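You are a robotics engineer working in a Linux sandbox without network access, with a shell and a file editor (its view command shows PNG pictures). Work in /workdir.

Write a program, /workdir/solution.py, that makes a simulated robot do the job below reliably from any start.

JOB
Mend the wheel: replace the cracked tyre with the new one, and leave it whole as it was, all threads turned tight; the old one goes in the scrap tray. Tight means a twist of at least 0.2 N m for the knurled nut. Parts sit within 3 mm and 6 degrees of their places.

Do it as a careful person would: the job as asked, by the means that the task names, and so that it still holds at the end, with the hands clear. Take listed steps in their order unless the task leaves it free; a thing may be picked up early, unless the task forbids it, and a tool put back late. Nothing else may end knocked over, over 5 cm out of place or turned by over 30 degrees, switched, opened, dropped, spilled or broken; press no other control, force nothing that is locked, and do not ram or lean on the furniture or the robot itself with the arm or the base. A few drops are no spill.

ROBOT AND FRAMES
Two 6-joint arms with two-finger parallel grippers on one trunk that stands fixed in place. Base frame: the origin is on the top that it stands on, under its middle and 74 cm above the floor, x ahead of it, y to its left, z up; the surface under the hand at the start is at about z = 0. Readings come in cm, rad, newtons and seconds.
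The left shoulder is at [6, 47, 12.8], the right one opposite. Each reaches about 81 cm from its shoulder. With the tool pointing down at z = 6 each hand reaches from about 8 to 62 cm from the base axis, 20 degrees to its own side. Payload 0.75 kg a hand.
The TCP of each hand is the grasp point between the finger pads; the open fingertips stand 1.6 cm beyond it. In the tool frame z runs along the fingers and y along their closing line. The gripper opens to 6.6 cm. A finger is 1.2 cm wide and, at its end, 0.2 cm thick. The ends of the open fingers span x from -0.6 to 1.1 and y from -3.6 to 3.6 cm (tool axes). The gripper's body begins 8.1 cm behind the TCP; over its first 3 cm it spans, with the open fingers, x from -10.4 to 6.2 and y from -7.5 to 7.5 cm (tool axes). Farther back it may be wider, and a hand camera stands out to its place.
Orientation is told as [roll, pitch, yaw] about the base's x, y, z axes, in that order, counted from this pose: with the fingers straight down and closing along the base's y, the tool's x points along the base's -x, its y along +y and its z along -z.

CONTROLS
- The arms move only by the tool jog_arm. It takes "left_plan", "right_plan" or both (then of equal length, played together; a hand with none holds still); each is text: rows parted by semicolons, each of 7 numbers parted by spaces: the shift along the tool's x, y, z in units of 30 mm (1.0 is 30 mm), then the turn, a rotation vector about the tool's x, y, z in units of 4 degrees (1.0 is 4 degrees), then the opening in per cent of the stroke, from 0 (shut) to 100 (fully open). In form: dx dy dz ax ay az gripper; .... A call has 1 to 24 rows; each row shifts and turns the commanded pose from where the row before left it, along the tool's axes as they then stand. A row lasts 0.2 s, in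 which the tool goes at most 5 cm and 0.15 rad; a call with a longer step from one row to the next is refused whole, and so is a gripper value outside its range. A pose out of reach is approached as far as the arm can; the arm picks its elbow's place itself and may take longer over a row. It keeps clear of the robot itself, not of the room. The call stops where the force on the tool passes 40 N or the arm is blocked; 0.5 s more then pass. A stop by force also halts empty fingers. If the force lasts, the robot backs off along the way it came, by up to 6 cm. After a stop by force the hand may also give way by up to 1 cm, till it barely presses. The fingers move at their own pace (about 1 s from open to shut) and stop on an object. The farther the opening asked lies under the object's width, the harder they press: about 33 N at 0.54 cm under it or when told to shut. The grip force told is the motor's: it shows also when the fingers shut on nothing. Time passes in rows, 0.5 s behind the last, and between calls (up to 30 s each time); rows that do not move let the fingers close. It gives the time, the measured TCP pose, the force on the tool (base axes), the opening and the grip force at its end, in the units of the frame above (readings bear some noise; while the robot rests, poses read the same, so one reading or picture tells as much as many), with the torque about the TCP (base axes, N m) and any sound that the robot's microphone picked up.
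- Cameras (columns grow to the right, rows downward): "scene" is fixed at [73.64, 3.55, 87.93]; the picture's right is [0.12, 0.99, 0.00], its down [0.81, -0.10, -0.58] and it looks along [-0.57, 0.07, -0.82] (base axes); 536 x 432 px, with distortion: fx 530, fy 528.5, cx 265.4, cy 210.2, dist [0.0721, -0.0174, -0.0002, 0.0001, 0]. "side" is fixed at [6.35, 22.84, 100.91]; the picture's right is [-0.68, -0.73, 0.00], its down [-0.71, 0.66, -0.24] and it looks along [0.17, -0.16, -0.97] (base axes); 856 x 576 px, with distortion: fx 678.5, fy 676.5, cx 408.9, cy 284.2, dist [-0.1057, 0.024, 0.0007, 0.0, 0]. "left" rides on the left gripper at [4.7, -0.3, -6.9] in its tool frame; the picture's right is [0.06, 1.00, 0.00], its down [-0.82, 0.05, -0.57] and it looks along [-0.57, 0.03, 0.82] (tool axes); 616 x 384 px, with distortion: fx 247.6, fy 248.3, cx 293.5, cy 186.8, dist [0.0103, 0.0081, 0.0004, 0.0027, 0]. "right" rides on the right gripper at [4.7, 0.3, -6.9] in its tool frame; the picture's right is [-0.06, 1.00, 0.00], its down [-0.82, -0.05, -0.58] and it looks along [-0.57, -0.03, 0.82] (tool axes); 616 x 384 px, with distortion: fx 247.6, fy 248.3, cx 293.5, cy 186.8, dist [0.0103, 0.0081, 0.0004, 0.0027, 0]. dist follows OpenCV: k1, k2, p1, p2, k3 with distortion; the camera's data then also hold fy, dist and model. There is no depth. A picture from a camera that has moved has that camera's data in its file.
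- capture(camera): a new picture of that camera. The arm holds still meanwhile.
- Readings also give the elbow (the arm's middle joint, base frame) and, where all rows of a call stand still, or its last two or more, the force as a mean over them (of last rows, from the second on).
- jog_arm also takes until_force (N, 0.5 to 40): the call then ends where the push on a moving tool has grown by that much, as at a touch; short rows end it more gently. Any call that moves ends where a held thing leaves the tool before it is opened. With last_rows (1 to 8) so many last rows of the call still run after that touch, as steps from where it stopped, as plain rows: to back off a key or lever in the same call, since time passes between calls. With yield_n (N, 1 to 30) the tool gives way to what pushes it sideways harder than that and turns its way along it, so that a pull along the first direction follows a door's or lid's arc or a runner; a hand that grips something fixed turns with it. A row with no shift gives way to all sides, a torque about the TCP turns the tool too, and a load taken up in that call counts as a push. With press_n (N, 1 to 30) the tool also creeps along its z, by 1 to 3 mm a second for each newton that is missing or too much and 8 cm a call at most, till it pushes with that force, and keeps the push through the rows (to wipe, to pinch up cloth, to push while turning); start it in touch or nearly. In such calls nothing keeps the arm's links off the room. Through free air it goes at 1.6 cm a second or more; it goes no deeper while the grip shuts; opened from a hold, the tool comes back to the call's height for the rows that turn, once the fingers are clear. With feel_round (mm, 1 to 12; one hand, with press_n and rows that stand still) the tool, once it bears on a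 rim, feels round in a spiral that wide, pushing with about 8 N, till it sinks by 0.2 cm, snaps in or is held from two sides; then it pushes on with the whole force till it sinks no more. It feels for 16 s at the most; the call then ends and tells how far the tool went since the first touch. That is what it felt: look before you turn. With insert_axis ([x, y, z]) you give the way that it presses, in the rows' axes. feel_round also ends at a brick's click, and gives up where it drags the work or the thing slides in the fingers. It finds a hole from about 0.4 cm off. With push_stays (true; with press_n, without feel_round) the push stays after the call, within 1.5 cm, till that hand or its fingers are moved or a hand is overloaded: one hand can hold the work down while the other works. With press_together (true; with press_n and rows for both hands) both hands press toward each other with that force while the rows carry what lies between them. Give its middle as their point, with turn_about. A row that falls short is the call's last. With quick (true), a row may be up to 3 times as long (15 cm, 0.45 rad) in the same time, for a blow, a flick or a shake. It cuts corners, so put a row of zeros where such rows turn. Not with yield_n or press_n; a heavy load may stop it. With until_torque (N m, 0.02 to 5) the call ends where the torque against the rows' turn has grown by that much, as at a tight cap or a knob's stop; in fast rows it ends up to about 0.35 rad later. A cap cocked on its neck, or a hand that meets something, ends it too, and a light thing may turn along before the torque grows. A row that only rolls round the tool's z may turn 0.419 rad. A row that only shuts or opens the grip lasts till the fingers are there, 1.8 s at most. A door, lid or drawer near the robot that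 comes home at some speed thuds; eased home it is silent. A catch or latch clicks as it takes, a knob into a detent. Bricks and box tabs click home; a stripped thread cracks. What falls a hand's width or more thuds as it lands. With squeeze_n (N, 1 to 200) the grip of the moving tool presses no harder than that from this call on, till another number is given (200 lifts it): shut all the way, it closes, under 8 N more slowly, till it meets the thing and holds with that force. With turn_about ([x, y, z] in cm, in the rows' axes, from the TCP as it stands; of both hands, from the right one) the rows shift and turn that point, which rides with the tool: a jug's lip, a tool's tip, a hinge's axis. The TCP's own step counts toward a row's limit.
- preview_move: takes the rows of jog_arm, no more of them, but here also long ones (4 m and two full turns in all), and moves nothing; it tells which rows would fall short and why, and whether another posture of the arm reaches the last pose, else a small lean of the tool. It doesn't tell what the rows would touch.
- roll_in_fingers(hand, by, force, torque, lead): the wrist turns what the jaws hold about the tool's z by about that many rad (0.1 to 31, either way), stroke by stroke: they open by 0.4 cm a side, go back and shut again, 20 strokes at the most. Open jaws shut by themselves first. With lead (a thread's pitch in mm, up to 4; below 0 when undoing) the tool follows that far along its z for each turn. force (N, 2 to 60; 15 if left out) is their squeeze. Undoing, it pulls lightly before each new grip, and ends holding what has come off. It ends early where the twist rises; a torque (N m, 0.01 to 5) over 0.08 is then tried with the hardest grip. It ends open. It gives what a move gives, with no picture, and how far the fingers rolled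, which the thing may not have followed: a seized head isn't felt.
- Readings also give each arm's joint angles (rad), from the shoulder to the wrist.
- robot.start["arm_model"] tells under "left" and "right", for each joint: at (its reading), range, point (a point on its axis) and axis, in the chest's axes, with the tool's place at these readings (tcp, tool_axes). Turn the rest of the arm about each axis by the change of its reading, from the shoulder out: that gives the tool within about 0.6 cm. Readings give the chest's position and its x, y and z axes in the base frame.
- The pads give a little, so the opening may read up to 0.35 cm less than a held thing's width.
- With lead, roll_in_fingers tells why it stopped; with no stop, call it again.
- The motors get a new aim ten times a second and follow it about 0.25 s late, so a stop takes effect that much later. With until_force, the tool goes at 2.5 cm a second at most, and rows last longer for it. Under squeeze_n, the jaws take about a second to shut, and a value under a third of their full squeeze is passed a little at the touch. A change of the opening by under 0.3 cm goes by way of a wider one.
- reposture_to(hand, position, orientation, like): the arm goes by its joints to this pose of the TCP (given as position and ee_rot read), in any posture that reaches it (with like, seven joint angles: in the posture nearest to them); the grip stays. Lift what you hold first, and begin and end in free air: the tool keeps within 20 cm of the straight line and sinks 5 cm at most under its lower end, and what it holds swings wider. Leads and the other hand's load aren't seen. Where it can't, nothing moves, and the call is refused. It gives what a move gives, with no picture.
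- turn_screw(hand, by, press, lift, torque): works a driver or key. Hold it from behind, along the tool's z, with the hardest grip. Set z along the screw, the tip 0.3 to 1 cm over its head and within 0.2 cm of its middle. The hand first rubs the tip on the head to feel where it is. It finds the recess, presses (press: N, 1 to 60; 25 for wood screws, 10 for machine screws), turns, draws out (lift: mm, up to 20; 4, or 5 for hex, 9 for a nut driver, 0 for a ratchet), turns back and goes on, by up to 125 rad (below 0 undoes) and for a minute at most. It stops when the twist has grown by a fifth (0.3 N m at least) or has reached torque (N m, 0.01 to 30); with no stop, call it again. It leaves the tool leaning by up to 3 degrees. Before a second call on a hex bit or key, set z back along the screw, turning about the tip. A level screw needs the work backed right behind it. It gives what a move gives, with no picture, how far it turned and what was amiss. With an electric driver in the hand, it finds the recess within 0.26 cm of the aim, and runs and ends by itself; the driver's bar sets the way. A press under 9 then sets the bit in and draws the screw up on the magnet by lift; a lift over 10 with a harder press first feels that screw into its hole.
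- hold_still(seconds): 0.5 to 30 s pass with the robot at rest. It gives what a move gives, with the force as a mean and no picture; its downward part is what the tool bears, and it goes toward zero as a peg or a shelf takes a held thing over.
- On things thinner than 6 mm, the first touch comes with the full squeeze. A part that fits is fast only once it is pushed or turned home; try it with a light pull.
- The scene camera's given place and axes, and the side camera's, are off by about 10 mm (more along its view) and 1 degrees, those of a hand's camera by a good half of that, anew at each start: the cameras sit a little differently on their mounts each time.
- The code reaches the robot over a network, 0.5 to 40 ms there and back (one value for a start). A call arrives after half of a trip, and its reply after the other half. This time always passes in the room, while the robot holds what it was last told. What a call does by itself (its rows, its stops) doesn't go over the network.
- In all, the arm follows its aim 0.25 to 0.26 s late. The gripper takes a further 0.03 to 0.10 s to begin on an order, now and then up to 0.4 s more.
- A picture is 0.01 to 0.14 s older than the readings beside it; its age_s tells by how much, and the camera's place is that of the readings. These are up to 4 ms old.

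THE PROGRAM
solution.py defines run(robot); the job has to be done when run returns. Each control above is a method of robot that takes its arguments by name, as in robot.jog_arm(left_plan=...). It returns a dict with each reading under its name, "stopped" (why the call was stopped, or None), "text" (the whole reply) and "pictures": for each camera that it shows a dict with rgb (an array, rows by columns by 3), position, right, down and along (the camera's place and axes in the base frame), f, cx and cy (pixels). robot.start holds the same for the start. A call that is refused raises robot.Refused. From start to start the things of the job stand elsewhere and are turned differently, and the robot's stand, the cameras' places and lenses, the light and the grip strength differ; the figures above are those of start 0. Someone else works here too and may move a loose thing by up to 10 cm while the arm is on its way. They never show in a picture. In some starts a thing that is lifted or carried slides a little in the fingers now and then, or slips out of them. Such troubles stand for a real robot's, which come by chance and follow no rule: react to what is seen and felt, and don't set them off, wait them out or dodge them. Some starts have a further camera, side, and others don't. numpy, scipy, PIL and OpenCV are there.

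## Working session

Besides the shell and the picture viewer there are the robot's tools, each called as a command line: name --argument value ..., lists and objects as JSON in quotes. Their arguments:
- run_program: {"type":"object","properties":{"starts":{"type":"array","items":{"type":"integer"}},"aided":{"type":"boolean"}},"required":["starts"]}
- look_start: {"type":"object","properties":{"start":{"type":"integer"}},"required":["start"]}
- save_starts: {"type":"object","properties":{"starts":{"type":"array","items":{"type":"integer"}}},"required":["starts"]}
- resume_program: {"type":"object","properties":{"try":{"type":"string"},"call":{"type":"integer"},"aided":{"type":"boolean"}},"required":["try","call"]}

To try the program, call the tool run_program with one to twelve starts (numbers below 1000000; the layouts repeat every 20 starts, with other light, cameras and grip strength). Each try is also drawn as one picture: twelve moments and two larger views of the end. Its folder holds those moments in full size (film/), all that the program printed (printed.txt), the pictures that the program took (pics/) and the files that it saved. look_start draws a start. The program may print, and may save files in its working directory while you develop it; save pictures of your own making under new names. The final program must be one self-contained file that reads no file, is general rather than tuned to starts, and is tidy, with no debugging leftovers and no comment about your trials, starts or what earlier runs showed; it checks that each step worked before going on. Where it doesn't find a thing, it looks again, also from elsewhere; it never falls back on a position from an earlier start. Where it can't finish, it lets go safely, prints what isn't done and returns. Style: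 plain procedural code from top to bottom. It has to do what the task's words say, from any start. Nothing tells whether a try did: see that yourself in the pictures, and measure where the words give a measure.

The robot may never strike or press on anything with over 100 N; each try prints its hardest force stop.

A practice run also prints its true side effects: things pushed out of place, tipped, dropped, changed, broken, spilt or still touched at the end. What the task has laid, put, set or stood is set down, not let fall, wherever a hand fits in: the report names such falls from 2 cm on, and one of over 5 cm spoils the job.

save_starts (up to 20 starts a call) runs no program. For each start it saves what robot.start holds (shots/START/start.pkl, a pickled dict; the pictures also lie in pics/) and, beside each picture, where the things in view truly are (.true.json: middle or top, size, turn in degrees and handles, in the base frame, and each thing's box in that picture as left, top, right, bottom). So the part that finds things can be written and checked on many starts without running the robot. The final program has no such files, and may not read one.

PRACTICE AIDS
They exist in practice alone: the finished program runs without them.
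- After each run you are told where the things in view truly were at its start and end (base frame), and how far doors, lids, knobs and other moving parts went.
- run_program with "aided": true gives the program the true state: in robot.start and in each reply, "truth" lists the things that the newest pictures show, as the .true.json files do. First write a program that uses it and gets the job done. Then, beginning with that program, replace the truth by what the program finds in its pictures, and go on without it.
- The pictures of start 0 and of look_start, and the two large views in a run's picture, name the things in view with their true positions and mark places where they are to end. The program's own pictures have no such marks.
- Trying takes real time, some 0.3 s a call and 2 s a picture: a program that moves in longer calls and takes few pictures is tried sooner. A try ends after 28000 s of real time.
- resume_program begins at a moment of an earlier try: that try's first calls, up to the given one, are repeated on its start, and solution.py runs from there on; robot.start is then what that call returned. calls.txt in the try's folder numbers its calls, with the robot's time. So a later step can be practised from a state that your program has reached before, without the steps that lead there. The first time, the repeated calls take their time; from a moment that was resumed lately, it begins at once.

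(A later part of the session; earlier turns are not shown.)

View /workdir/runs/058_start73/film.png

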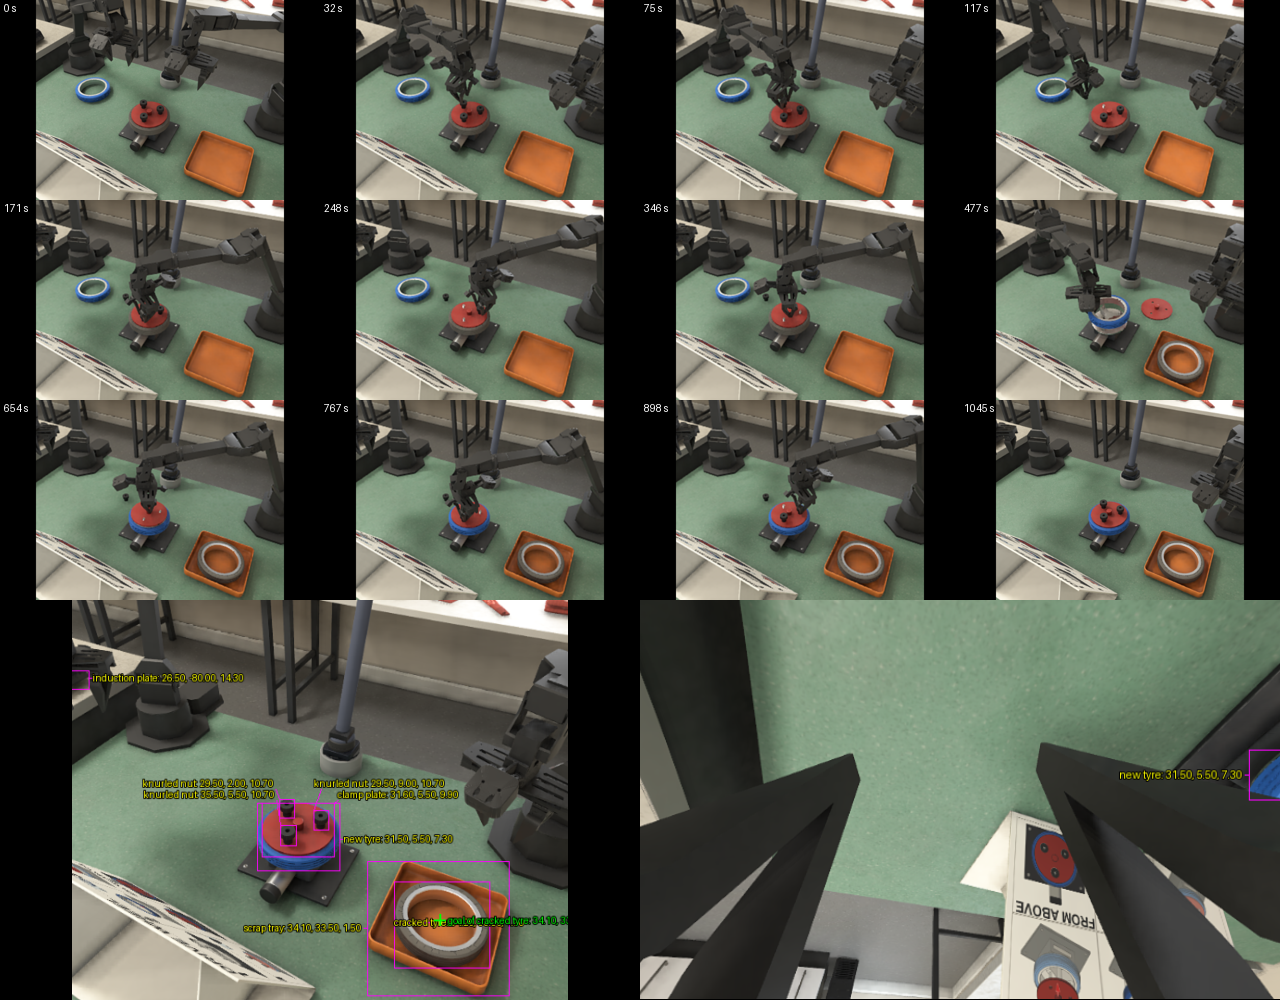

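```bash
cd /workdir; sed -n 1,600p solution.py
```

```text
"""Mends the wheel: nuts and plate off, cracked tyre into the tray, new tyre on, plate on, nuts on and tight.

The arms are soft and their readings are off, so each hand first measures itself against the wheel, and every
part is placed by fitting its outline to the hand camera's pictures. A part that goes astray is sought and taken again.
"""
from contextlib import suppress
from types import SimpleNamespace

import cv2
import numpy as np
from numpy.linalg import inv, norm
from scipy.spatial.transform import Rotation

UP = np.array([0.0, 0.0, 1.0])
FINGERS_DOWN = np.diag([-1.0, 1.0, -1.0])


# ---------------------------------------------------------------- poses (4 x 4, cm and rad)

def frame(R=np.eye(3), p=(0, 0, 0)):
    T = np.eye(4)
    T[:3, :3], T[:3, 3] = R, p
    return T


def shift(x=0.0, y=0.0, z=0.0):
    return frame(p=(x, y, z))


def turn(rotvec):
    return cv2.Rodrigues(np.array(rotvec, float))[0]


def turn_of(R):
    return Rotation.from_matrix(R).as_rotvec()


def twist(v):
    return frame(turn(v[3:]), v[:3])


def untwist(T):
    return np.r_[T[:3, 3], turn_of(T[:3, :3])]


def apply(T, points):
    return np.asarray(points) @ T[:3, :3].T + T[:3, 3]


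def difference(A, B):
    """Shift and turn, in the axes both are given in, that take pose B to pose A."""
    return np.r_[A[:3, 3] - B[:3, 3], turn_of(A[:3, :3] @ B[:3, :3].T)]


def displaced(T, d):
    return frame(turn(d[3:]) @ T[:3, :3], T[:3, 3] + d[:3])


def spin(angle):
    return frame(turn(angle * UP))


def flat(p, yaw=0.0):
    return shift(*p) @ spin(yaw)


def hand_pose(p, yaw, lean=0.0):
    """Fingers down, the camera looking toward yaw; a lean turns the camera further down."""
    return frame(turn(yaw * UP) @ turn([0, lean, 0]) @ FINGERS_DOWN, p)


def heading(angle):
    return np.array([np.cos(angle), np.sin(angle), 0.0])


def bearing(v):
    return np.arctan2(v[1], v[0])


def wrapped(angle, period=2 * np.pi):
    return (angle + period / 2) % period - period / 2


def aligning(a, b):
    """The least turn that takes direction a to direction b."""
    return Rotation.align_vectors([b], [a])[0].as_matrix()


def tilt_of(T):
    return np.arccos(np.clip(T[2, 2], -1, 1))


def yaw_of(T):
    return bearing(np.cross(T[:3, 1], UP))


def place_of(T):
    return T[:3, 3] * [1, 1, 0]


def at_height(T, z):
    return shift(z=z - T[2, 3]) @ T


def alike(A, B, distance, angle):
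    miss = difference(A, B)
    return bool(norm(miss[:3]) < distance and norm(miss[3:]) < angle)


# ---------------------------------------------------------------- pictures

def camera_pose(pic):
    u, _, vt = np.linalg.svd(np.array([pic["right"], pic["down"], pic["along"]]).T)
    return frame(u @ vt, pic["position"])


def project(pic, points):
    """Pixels of points that are given in the camera's frame."""
    k1, k2, p1, p2, k3 = pic.get("dist", np.zeros(5))
    z = np.maximum(points[..., 2], 1e-2)
    x, y = points[..., 0] / z, points[..., 1] / z
    r2 = np.minimum(x * x + y * y, 3.0)
    s = 1 + r2 * (k1 + r2 * (k2 + r2 * k3))
    u = x * s + 2 * p1 * x * y + p2 * (r2 + 2 * np.minimum(x * x, 3.0))
    v = y * s + p1 * (r2 + 2 * np.minimum(y * y, 3.0)) + 2 * p2 * x * y
    return np.stack([pic["f"] * u + pic["cx"], pic.get("fy", pic["f"]) * v + pic["cy"]], -1)


def sample(image, uv):
    shape = uv.shape[:-1]
    uv = np.clip(uv, -1e4, 1e4).astype("f4").reshape(shape[0], -1, 2)
    values = cv2.remap(image, uv, None, cv2.INTER_LINEAR, borderMode=cv2.BORDER_REPLICATE)
    return values.reshape(shape + image.shape[2:])


def in_picture(pic, uv, margin=2):
    rows, columns = pic["rgb"].shape[:2]
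    u, v = uv[..., 0], uv[..., 1]
    return (u > margin) & (u < columns - 1 - margin) & (v > margin) & (v < rows - 1 - margin)


def layers(pic):
    """The picture as single values in which the parts' edges stand out."""
    if "layers" not in pic:
        r, g, b = cv2.split(cv2.GaussianBlur(pic["rgb"].astype("f4"), (0, 0), 0.6))
        light = (r + g + b) / 3
        pic["layers"] = {"light": light, "dark": -light, "red": r - g, "not red": g - r,
                         "blue": b - r, "not blue": r - b, "dull": np.minimum(r - g, 1.5 * (g - r) + 10) - 0.15 * light}
    return pic["layers"]


def find_edges(image, uv, normal, reach):
    """How far along each normal the image falls most steeply, and by how much."""
    steps = np.arange(-reach - 1.5, reach + 1.51, 0.5)
    values = sample(image, uv[:, None] + normal[:, None] * steps[None, :, None])
    fall, steps = values[:, :-4] - values[:, 4:], steps[2:-2]
    peak = (fall[:, 1:-1] >= fall[:, :-2]) & (fall[:, 1:-1] > fall[:, 2:])
    score = np.where(peak, fall[:, 1:-1], 0) * np.exp(-0.5 * (steps[1:-1] / (1.2 * reach)) ** 2)
    i, k = np.arange(len(uv)), np.argmax(score, 1) + 1
    a, b, c = fall[i, k - 1], fall[i, k], fall[i, k + 1]
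    fine = np.clip(0.5 * (a - c) / np.minimum(a - 2 * b + c, -1e-6), -1, 1)
    return steps[k] + 0.5 * fine, np.where(peak[i, k - 1], b, 0)


def edge(layer, least, points, along, outward):
    """A piece of outline: the layer falls by at least `least` across it, going outward."""
    return SimpleNamespace(layer=layer, least=least, points=points,
                           along=np.broadcast_to(along, points.shape),
                           outward=np.broadcast_to(outward, points.shape))


def circle(centre, radius, count):
    angles = (np.arange(count) + 0.5) * 2 * np.pi / count
    outward = np.c_[np.cos(angles), np.sin(angles), np.zeros(count)]
    return np.asarray(centre, float) + radius * outward, outward


def rim(layer, least, centre, radius, count, eye=None, facing=None):
    """A level circle; with `facing`, only the part whose wall faces the eye, or faces away."""
    points, outward = circle(centre, radius, count)
    if facing is not None:
        keep = (np.sum((eye - points) * outward, 1) > 0) == facing
        points, outward = points[keep], outward[keep]
    return edge(layer, least, points, np.cross(UP, outward), outward)


def sight_misses(eye, points, cylinder):
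    """Whether the lines from the eye through the points pass by an upright (radius, low, high) cylinder."""
    radius, low, high = cylinder
    rays = points - eye
    ends = np.sort([(z - eye[2]) / (rays[:, 2] + 1e-9) for z in (low, high)], 0)
    nearest = np.clip(-rays[:, :2] @ eye[:2] / (np.sum(rays[:, :2] ** 2, 1) + 1e-9), *ends)
    return norm(eye[:2] + nearest[:, None] * rays[:, :2], axis=1) > radius


def silhouette(layer, least, eye, cylinders):
    """The outer outline of a stack of cylinders."""
    pieces = []
    for radius, low, high in cylinders:
        for z, sense in ((low, -1), (high, 1)):
            points, outward = circle(z * UP, radius, 48)
            pieces.append((points, np.cross(UP, outward), outward + sense * UP))
        if norm(eye[:2]) > 2 * radius:
            heights = np.arange(low + 0.2, high - 0.1, 0.15)
            for side in (1, -1):
                outward = heading(bearing(eye) + side * np.arccos(radius / norm(eye[:2])))
                pieces.append(np.broadcast_arrays(radius * outward + np.outer(heights, UP), UP, outward))
    points, along, outward = (np.concatenate(part) for part in zip(*pieces))
    keep = np.all([sight_misses(eye, points + 0.02 * outward, cylinder) for cylinder in cylinders], 0)
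    return edge(layer, least, points[keep], along[keep], outward[keep])


def match_edges(pic, T, edges, reach):
    """Model points, their edge normals, the edge pixels found, and how many were looked for."""
    found, sought = [(np.zeros((0, 3)), np.zeros((0, 2)), np.zeros((0, 2)))], 0
    for e in edges:
        if len(e.points) == 0:
            continue
        uv = project(pic, apply(T, e.points))
        along = project(pic, apply(T, e.points + 0.01 * e.along)) - uv
        normal = np.c_[along[:, 1], -along[:, 0]] / (norm(along, axis=1)[:, None] + 1e-12)
        outward = project(pic, apply(T, e.points + 0.01 * e.outward)) - uv
        normal *= np.sign(np.sum(outward * normal, 1))[:, None]
        offset, fall = find_edges(layers(pic)[e.layer], uv, normal, reach)
        pixel = uv + normal * offset[:, None]
        seen, good = in_picture(pic, uv), in_picture(pic, pixel) & (fall > e.least)
        if "hidden" in pic:
            seen &= sample(pic["hidden"], uv) == 0
            good &= sample(pic["hidden"], pixel) == 0
        good &= seen
        sought += seen.sum()
        found.append((e.points[good], normal[good], pixel[good]))
    return [np.concatenate(part) for part in zip(*found)] + [sought]


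def fit_pose(views, outline, guess, spread, reaches):
    """Pose of a thing whose outline(eye, pic) lies on the edges in all (picture, camera pose) views.

    `spread` tells how far it may be shifted and turned from the guess.
    """
    T, axes = guess, np.kron(np.eye(2), guess[:3, :3])
    prior = axes.T @ np.diag(1 / np.asarray(spread, float) ** 2) @ axes
    for reach in reaches:
        matches = []
        for pic, camera in views:
            seen = inv(camera) @ T
            matches.append(match_edges(pic, seen, outline(inv(seen)[:3, 3], pic), reach))
        scale = max(0.35, reach / 5)
        for _ in range(4):
            info, pull, misses = np.zeros((6, 6)), np.zeros(6), []
            for (pic, camera), (points, normal, pixel, _) in zip(views, matches):
                seen = inv(camera) @ T
                uv = project(pic, apply(seen, points))
                slope = np.stack([np.sum((project(pic, apply(seen, points + 1e-4 * axis)) - uv) * normal, 1)
                                  for axis in np.eye(3)], 1) * 1e4
                J = np.c_[slope, np.cross(points, slope)]
                miss = np.sum((uv - pixel) * normal, 1)
                weight = 1 / (1 + (miss / scale) ** 2) ** 2 / (2.5 * scale) ** 2
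                info += J.T @ (J * weight[:, None])
                pull += J.T @ (weight * miss)
                misses.append(miss)
            T = T @ twist(-np.linalg.solve(info + prior, pull + prior @ untwist(inv(guess) @ T)))
    hits = int(np.sum(np.abs(np.concatenate(misses)) < 0.9))
    sought = sum(m[3] for m in matches)
    share = hits / max(sought, 1)
    return SimpleNamespace(pose=T, hits=hits, share=share, worth=hits * share, info=info)


def best_of(fits):
    return max(fits, key=lambda fit: fit.worth)


def best_fit(pic, outline, guesses, spread, reaches):
    return best_of(fit_pose([(pic, pic["pose"])], outline, guess, spread, reaches) for guess in guesses)


def hide(pic, points, grow=2):
    """Marks as hidden what lies behind the hull of these points of the camera's frame."""
    mask = pic.setdefault("hidden", np.zeros(pic["rgb"].shape[:2], "u1"))
    hull = cv2.convexHull(np.clip(project(pic, points), -3000, 3000).round().astype("i4"))
    cv2.fillConvexPoly(mask, hull, 255)
    cv2.polylines(mask, [hull], True, 255, 2 * grow + 1)


# ---------------------------------------------------------------- the fingers as the hand's camera sees them

# Straight edges of the finger on the tool's +y side, y counted from its pad: start, direction.
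NEAR_EDGE = np.array([[0.838, 0.173, 1.6], [0.199, 0.439, -1.0]])
TIP_EDGE = np.array([[0.0, 0.009, 1.6], [1.0, -0.062, -0.069]])
FAR_EDGE = np.array([[-0.146, -0.006, 1.6], [-0.363, 0.100, -1.0]])


def finger_line(line, distances, gap, side):
    return (line[0] + np.outer(distances, line[1]) + [0, gap / 2, 0]) * [1, side, 1]


def finger_outline(eye, pic):
    edges = []
    for side in (1, -1):
        for line, distances, outward in ((NEAR_EDGE, np.linspace(0.15, 3.3, 30), [1, 0, 0]),
                                         (TIP_EDGE, np.linspace(-0.05, 0.4, 6), [0, -side, 0]),
                                         (FAR_EDGE, np.linspace(0.15, 5.5, 30), [0, -side, 0])):
            points = finger_line(line, distances, pic["gap"], side)
            edges.append(edge("dark", 8, points, line[1] * [1, side, 1], outward))
    return edges


def hide_fingers(pic, mount):
    for side in (1, -1):
        near = finger_line(NEAR_EDGE, [0, 3.0], pic["gap"], side)
        far = finger_line(FAR_EDGE, [0, 7.0], pic["gap"], side)
        tip = finger_line(NEAR_EDGE, [0], pic["gap"] - 0.35, side)
        root = np.vstack([near[1:], far[1:]])
        hide(pic, apply(inv(mount), np.vstack([near, far, tip])))
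        hide(pic, apply(inv(mount), np.vstack([root, root + [0, 9 * side, 0]])))


def fit_mount(pics, given):
    """Where the camera truly sits on the hand, from the fingers' edges at several openings."""
    views = [(pic, given) for pic in pics]
    spread = [1, 1, 1, 0.02, 0.02, 0.02]
    guesses = [frame(p=given[:3, :3] @ [x, y, z]) for z in (0, -1.2, 1.2)
               for x, y in ((0, 0), (0.7, 0), (-0.7, 0), (0, 0.7), (0, -0.7))]
    best = None
    for guess in guesses:
        fit = fit_pose(views, finger_outline, guess, spread, (20, 12, 6, 3, 2, 2))
        if best is None or fit.hits > best.hits:
            best = fit
        if best.share > 0.85:
            break
    return inv(best.pose) @ given, best.share


# ---------------------------------------------------------------- the arms: where the hand truly is

JOINTS = [0, 1, 3, 4, 5, 6]
# How far the real arm may differ from its model: six joint offsets, the shift of its foot,
# the lengths of upper arm and forearm, and the sag of shoulder and elbow.
ERROR_SPREAD = np.r_[np.radians([1.5, 1.5, 2.0, 3.5, 2.5, 2.5]), 2.0, 2.0, 0.25, 0.15, 0.15, 0.005, 0.005]


def make_arm(start, name):
    model, chest = start["arm_model"][name], np.array(start["chest position"])
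    axes = np.array(model["axis"])[JOINTS]
    u, _, vt = np.linalg.svd(np.array(model["tool_axes"]).T)
    points = np.array(model["point"])[JOINTS] + chest
    arm = SimpleNamespace(
        name=name, side=np.sign(points[0, 1]), at=np.array(model["at"])[JOINTS], points=points,
        axes=axes / norm(axes, axis=1)[:, None], tool=frame(u @ vt, np.array(model["tcp"]) + chest),
        shoulder=points[1], errors=np.zeros(len(ERROR_SPREAD)), sightings=[], residue=np.zeros(6),
        lag=np.zeros(6), opening=6.6, mount=None)
    take_reading(arm, start)
    arm.aim = arm.q
    return arm


def forward(arm, q):
    """Tool pose, Jacobian and joint places that the model gives for these joint angles."""
    T, axes, points = np.eye(4), [], []
    for axis, point, angle in zip(arm.axes, arm.points, q - arm.at):
        axes.append(T[:3, :3] @ axis)
        points.append(apply(T, point))
        R = turn(axis * angle)
        T = T @ frame(R, point - R @ point)
    T, axes, points = T @ arm.tool, np.array(axes), np.array(points)
    return T, np.vstack([np.cross(axes, T[:3, 3] - points).T, axes.T]), points


def real_forward(arm, q, errors):
    T, J, points = forward(arm, q + errors[:6])
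    upper, fore = points[2] - points[1], points[4] - points[2]
    sag = errors[11] * J[:, 1] * norm((upper + fore)[:2]) / 50 + errors[12] * J[:, 2] * norm(fore[:2]) / 30
    stretch = errors[9] * upper / norm(upper) + errors[10] * fore / norm(fore)
    return displaced(T, sag + np.r_[errors[6:9] + stretch, 0, 0, 0]), J


def solve_joints(model, T, q):
    """Joint angles near q at which model(q) gives the pose T, or None."""
    for _ in range(60):
        reached, J = model(q)[:2]
        miss = difference(T, reached)
        if norm(miss[:3]) < 1e-3 and norm(miss[3:]) < 1e-4:
            return q
        step = np.linalg.solve(J + 1e-9 * np.eye(6), miss)
        q = q + step * min(1.0, 0.3 / np.abs(step).max())
    return None


def take_reading(arm, reply):
    R = Rotation.from_euler("xyz", reply[arm.name + "_ee_rot"]).as_matrix() @ FINGERS_DOWN
    arm.read = frame(R, reply[arm.name + "_position"])
    q = np.array(reply[arm.name + "_joint angles"])[JOINTS]
    finer = solve_joints(lambda q: forward(arm, q), arm.read, q)
    arm.q = finer if finer is not None and np.abs(finer - q).max() < 0.01 else q
    arm.gap = reply[arm.name + "_finger_gap"]
    arm.force = np.array(reply[arm.name + "_ft_force"])


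def true_pose(arm, q=None):
    return displaced(real_forward(arm, arm.q if q is None else q, arm.errors)[0], arm.residue)


def joints_for(arm, T, q=None):
    aim = displaced(T, -arm.residue)
    return solve_joints(lambda q: real_forward(arm, q, arm.errors), aim, arm.q if q is None else q)


def learn(arm, T, spread):
    """Takes in that the hand was seen at pose T, and fits the arm's errors to all such sightings."""
    arm.sightings = arm.sightings[:8] + arm.sightings[8:][-16:] + [(arm.q, T, np.asarray(spread))]

    def misses(errors):
        return np.concatenate([difference(real_forward(arm, q, errors)[0], seen) / s
                               for q, seen, s in arm.sightings] + [errors / ERROR_SPREAD])

    for _ in range(2 if len(arm.sightings) < 4 else 1):
        now = misses(arm.errors)
        J = np.array([(misses(arm.errors + 1e-3 * step) - now) * 1e3 for step in np.diag(ERROR_SPREAD)]).T
        arm.errors = arm.errors - np.linalg.lstsq(J, now, rcond=None)[0] * ERROR_SPREAD
    arm.residue = difference(T, real_forward(arm, arm.q, arm.errors)[0])


# ---------------------------------------------------------------- moving

class Stuck(Exception):
    """The job cannot be carried on."""


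class Astray(Exception):
    """The part has come to lie somewhere else than it should, and has to be taken again."""


def call(job, control, **arguments):
    reply = getattr(job.robot, control)(**arguments)
    for arm in job.arms.values():
        take_reading(arm, reply)
    job.reply = reply
    return reply


def row(way, rotvec, opening):
    return np.r_[np.asarray(way) / 3, np.degrees(rotvec) / 4, np.clip(opening / 6.6 * 100, 0, 100)]


def rows_between(A, B, opening, step=3.0):
    rotvec = turn_of(A[:3, :3].T @ B[:3, :3])
    way = B[:3, 3] - A[:3, 3]
    count = int(max(1, np.ceil(norm(way) / step), np.ceil(norm(rotvec) / 0.135)))
    return [row((A[:3, :3] @ turn(rotvec * i / count)).T @ way / count, rotvec / count, opening)
            for i in range(count)]


def play(job, arm, rows, **options):
    for first in range(0, len(rows), 24):
        plan = "; ".join(" ".join(f"{v:.5f}" for v in values) for values in rows[first:first + 24])
        reply = call(job, "jog_arm", **{arm.name + "_plan": plan}, **options)
        if reply["stopped"]:
            break
    return reply


def still_rows(arm, count=1):
    return [row(np.zeros(3), np.zeros(3), arm.opening)] * count


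def friction(arm):
    """How far each joint trails its command while it moves; the shoulder's share grows with the reach."""
    return 1e-3 * np.array([1.5, 0.25 * norm((arm.read[:3, 3] - arm.shoulder)[:2]), 5.5, 2.0, 2.0, 1.5])


def move(job, arm, T, step=3.0, touching=False, **options):
    """One straight move of the hand to the true pose T, with the joints' friction taken up beforehand.

    In free air what the hand falls short is made good by the next move. While touching it is not:
    the soft arm then presses in step with how far its aim lies beyond what it touches.
    """
    before, goal = arm.q, joints_for(arm, within_reach(arm, T))
    if goal is None:
        raise Stuck(f"the {arm.name} hand cannot reach {T[:3, 3].round()}")
    (A, first), (B, last) = forward(arm, arm.aim)[:2], forward(arm, goal)[:2]
    way, trail = difference(B, A), friction(arm)
    rates = [np.linalg.solve(J, way) for J in (first, last)]
    leads = [np.where(np.abs(rate) > 0.002, np.sign(rate) * trail - arm.lag, 0) for rate in rates]
    ahead, end = forward(arm, arm.aim + leads[0])[0], forward(arm, goal + leads[1])[0]
    rows = rows_between(A, ahead, arm.opening) + rows_between(ahead, end, arm.opening, step)
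    reply = play(job, arm, rows + still_rows(arm, 2 if norm(way) > 1.5 else 1), **options)
    if reply["stopped"]:
        arm.aim, arm.lag = arm.q, np.zeros(6)
    elif touching:
        arm.aim, arm.lag = goal, arm.lag + leads[1]
    else:
        moved = (np.abs(arm.q - before) > 0.004) & (np.abs(rates[1]) > 0.004)
        left = np.clip(arm.lag + leads[1] + goal - arm.q, -trail, trail)
        arm.aim, arm.lag = arm.q, np.where(moved, np.sign(rates[1]) * trail, left)
    if any(part.held is not None and part.arm is arm and arm.gap < part.kind.width - 0.6 for part in job.parts):
        raise Astray
    return reply


def settle(job, arm, T, within=0.08, tries=8):
    for _ in range(tries):
        miss = difference(T, true_pose(arm))
        if norm(miss[:2]) < within and abs(miss[2]) < 2 * within and norm(miss[3:]) < 0.012:
            break
        move(job, arm, T)


def set_fingers(job, arm, opening, **options):
    arm.opening = opening
    return play(job, arm, still_rows(arm), **options)


def open_fingers(job, arm, opening):
    set_fingers(job, arm, opening)
    arm.aim = arm.q


def wrist_roll(arm):
    """How far the wrist is turned anticlockwise from its middle."""
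    return np.sign(arm.axes[5, 2]) * arm.q[5]


def wind(job, arm, roll, rate=0.41, **options):
    """Sets the fingers, then turns the wrist alone to this roll. Tells how far it turned."""
    before = wrist_roll(arm)
    count = int(np.ceil(abs(roll - before) / rate))
    rows = [row(np.zeros(3), (before - roll) / max(count, 1) * UP, arm.opening)] * count
    play(job, arm, still_rows(arm) + rows, **options)
    arm.aim = np.r_[arm.aim[:5], arm.q[5]]
    return wrist_roll(arm) - before


def picture(job, arm):
    pic = job.robot.capture(camera=arm.name)["pictures"][arm.name]
    pic["gap"] = arm.gap
    if arm.mount is not None:
        hide_fingers(pic, arm.mount)
        pic["pose"] = true_pose(arm) @ arm.mount
    return pic


# ---------------------------------------------------------------- the parts, each measured from the middle of its foot

NUT_HEIGHT, NUT_RADIUS, NUT_BORE, PITCH = 2.69, 1.322, 0.424, 0.125
COLLAR_HEIGHT, COLLAR_RADIUS, KNURL_MIDDLE, NUT_LYING = 1.6, 0.8, 2.15, np.radians([72, 90])
PLATE_RADIUS, PLATE_THICKNESS, HOLE_RADIUS, STUD_RADIUS = 6.6, 0.5, 0.5, 0.38
TYRE_RADIUS, TYRE_HEIGHT, RING_RADIUS = 7.6, 3.0, 6.4
TRAY_HALF, TRAY_HEIGHT, TRAY_FLOOR = 9.5, 3.0, 0.4
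STUDS = [4.0 * heading(angle) for angle in np.radians([0, 120, 240])]
TYRE_SEAT, PLATE_SEAT, NUT_SEAT, THREAD_TOP, STUD_TOP = 5.8, 8.8, 9.3, 10.0, 10.6


def nut_outline(eye, pic):
    shape = [(COLLAR_RADIUS, 0, COLLAR_HEIGHT), (NUT_RADIUS, COLLAR_HEIGHT, NUT_HEIGHT)]
    ends = [z for z, shown in ((NUT_HEIGHT, eye[2] > NUT_HEIGHT + 3), (0, eye[2] < -3)) if shown]
    return [silhouette("dull", 3, eye, shape)] + [rim("dark", 2, z * UP, NUT_BORE, 24) for z in ends]


def stud_outline(eye, pic):
    """The far half of a stud's end, and its two flanks, against the plate."""
    top = STUD_TOP - NUT_SEAT
    flanks = [heading(bearing(eye) + side * np.pi / 2) for side in (1, -1)]
    return [rim("not red", 10, top * UP, 0.335, 40, eye, False)] + \
        [edge("not red", 10, STUD_RADIUS * out + np.outer(np.linspace(0.6, 1.1, 5), UP), UP, out) for out in flanks]


def plate_outline(eye, pic):
    top = PLATE_THICKNESS * UP
    holes = [rim("not red", 15, stud + top, HOLE_RADIUS, 20) for stud in STUDS]
    return [rim("red", 15, top, PLATE_RADIUS, 160, eye, False),
            rim("red", 15, 0 * UP, PLATE_RADIUS, 80, eye, True)] + holes


def new_tyre_outline(eye, pic):
    return [rim("not blue", 15, TYRE_HEIGHT * UP, RING_RADIUS, 160),
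            rim("blue", 15, 2.5 * UP, TYRE_RADIUS, 120, eye, False)]


def old_tyre_outline(eye, pic):
    return [rim("light", 15, TYRE_HEIGHT * UP, RING_RADIUS, 160)]


def tray_outline(eye, pic):
    edges = []
    for angle in np.arange(4) * np.pi / 2:
        out, along = heading(angle), heading(angle + np.pi / 2)
        z = TRAY_HEIGHT if eye @ out < TRAY_HALF else 0
        points = TRAY_HALF * out + z * UP + np.outer(np.linspace(-8, 8, 40), along)
        edges.append(edge("red", 10, points, along, out))
    return edges


def wheel_outline(nuts):
    """The outline of the wheel with its plate on, and with nuts screwed home on these studs."""
    def outline(eye, pic):
        edges = [rim("red", 15, NUT_SEAT * UP, PLATE_RADIUS, 160, eye, False)]
        for k in nuts:
            top = STUDS[k] + (NUT_SEAT + NUT_HEIGHT) * UP
            edges += [rim("dark", 5, top, NUT_BORE, 24), rim("dull", 5, top, NUT_RADIUS, 48, eye, False)]
        return edges
```

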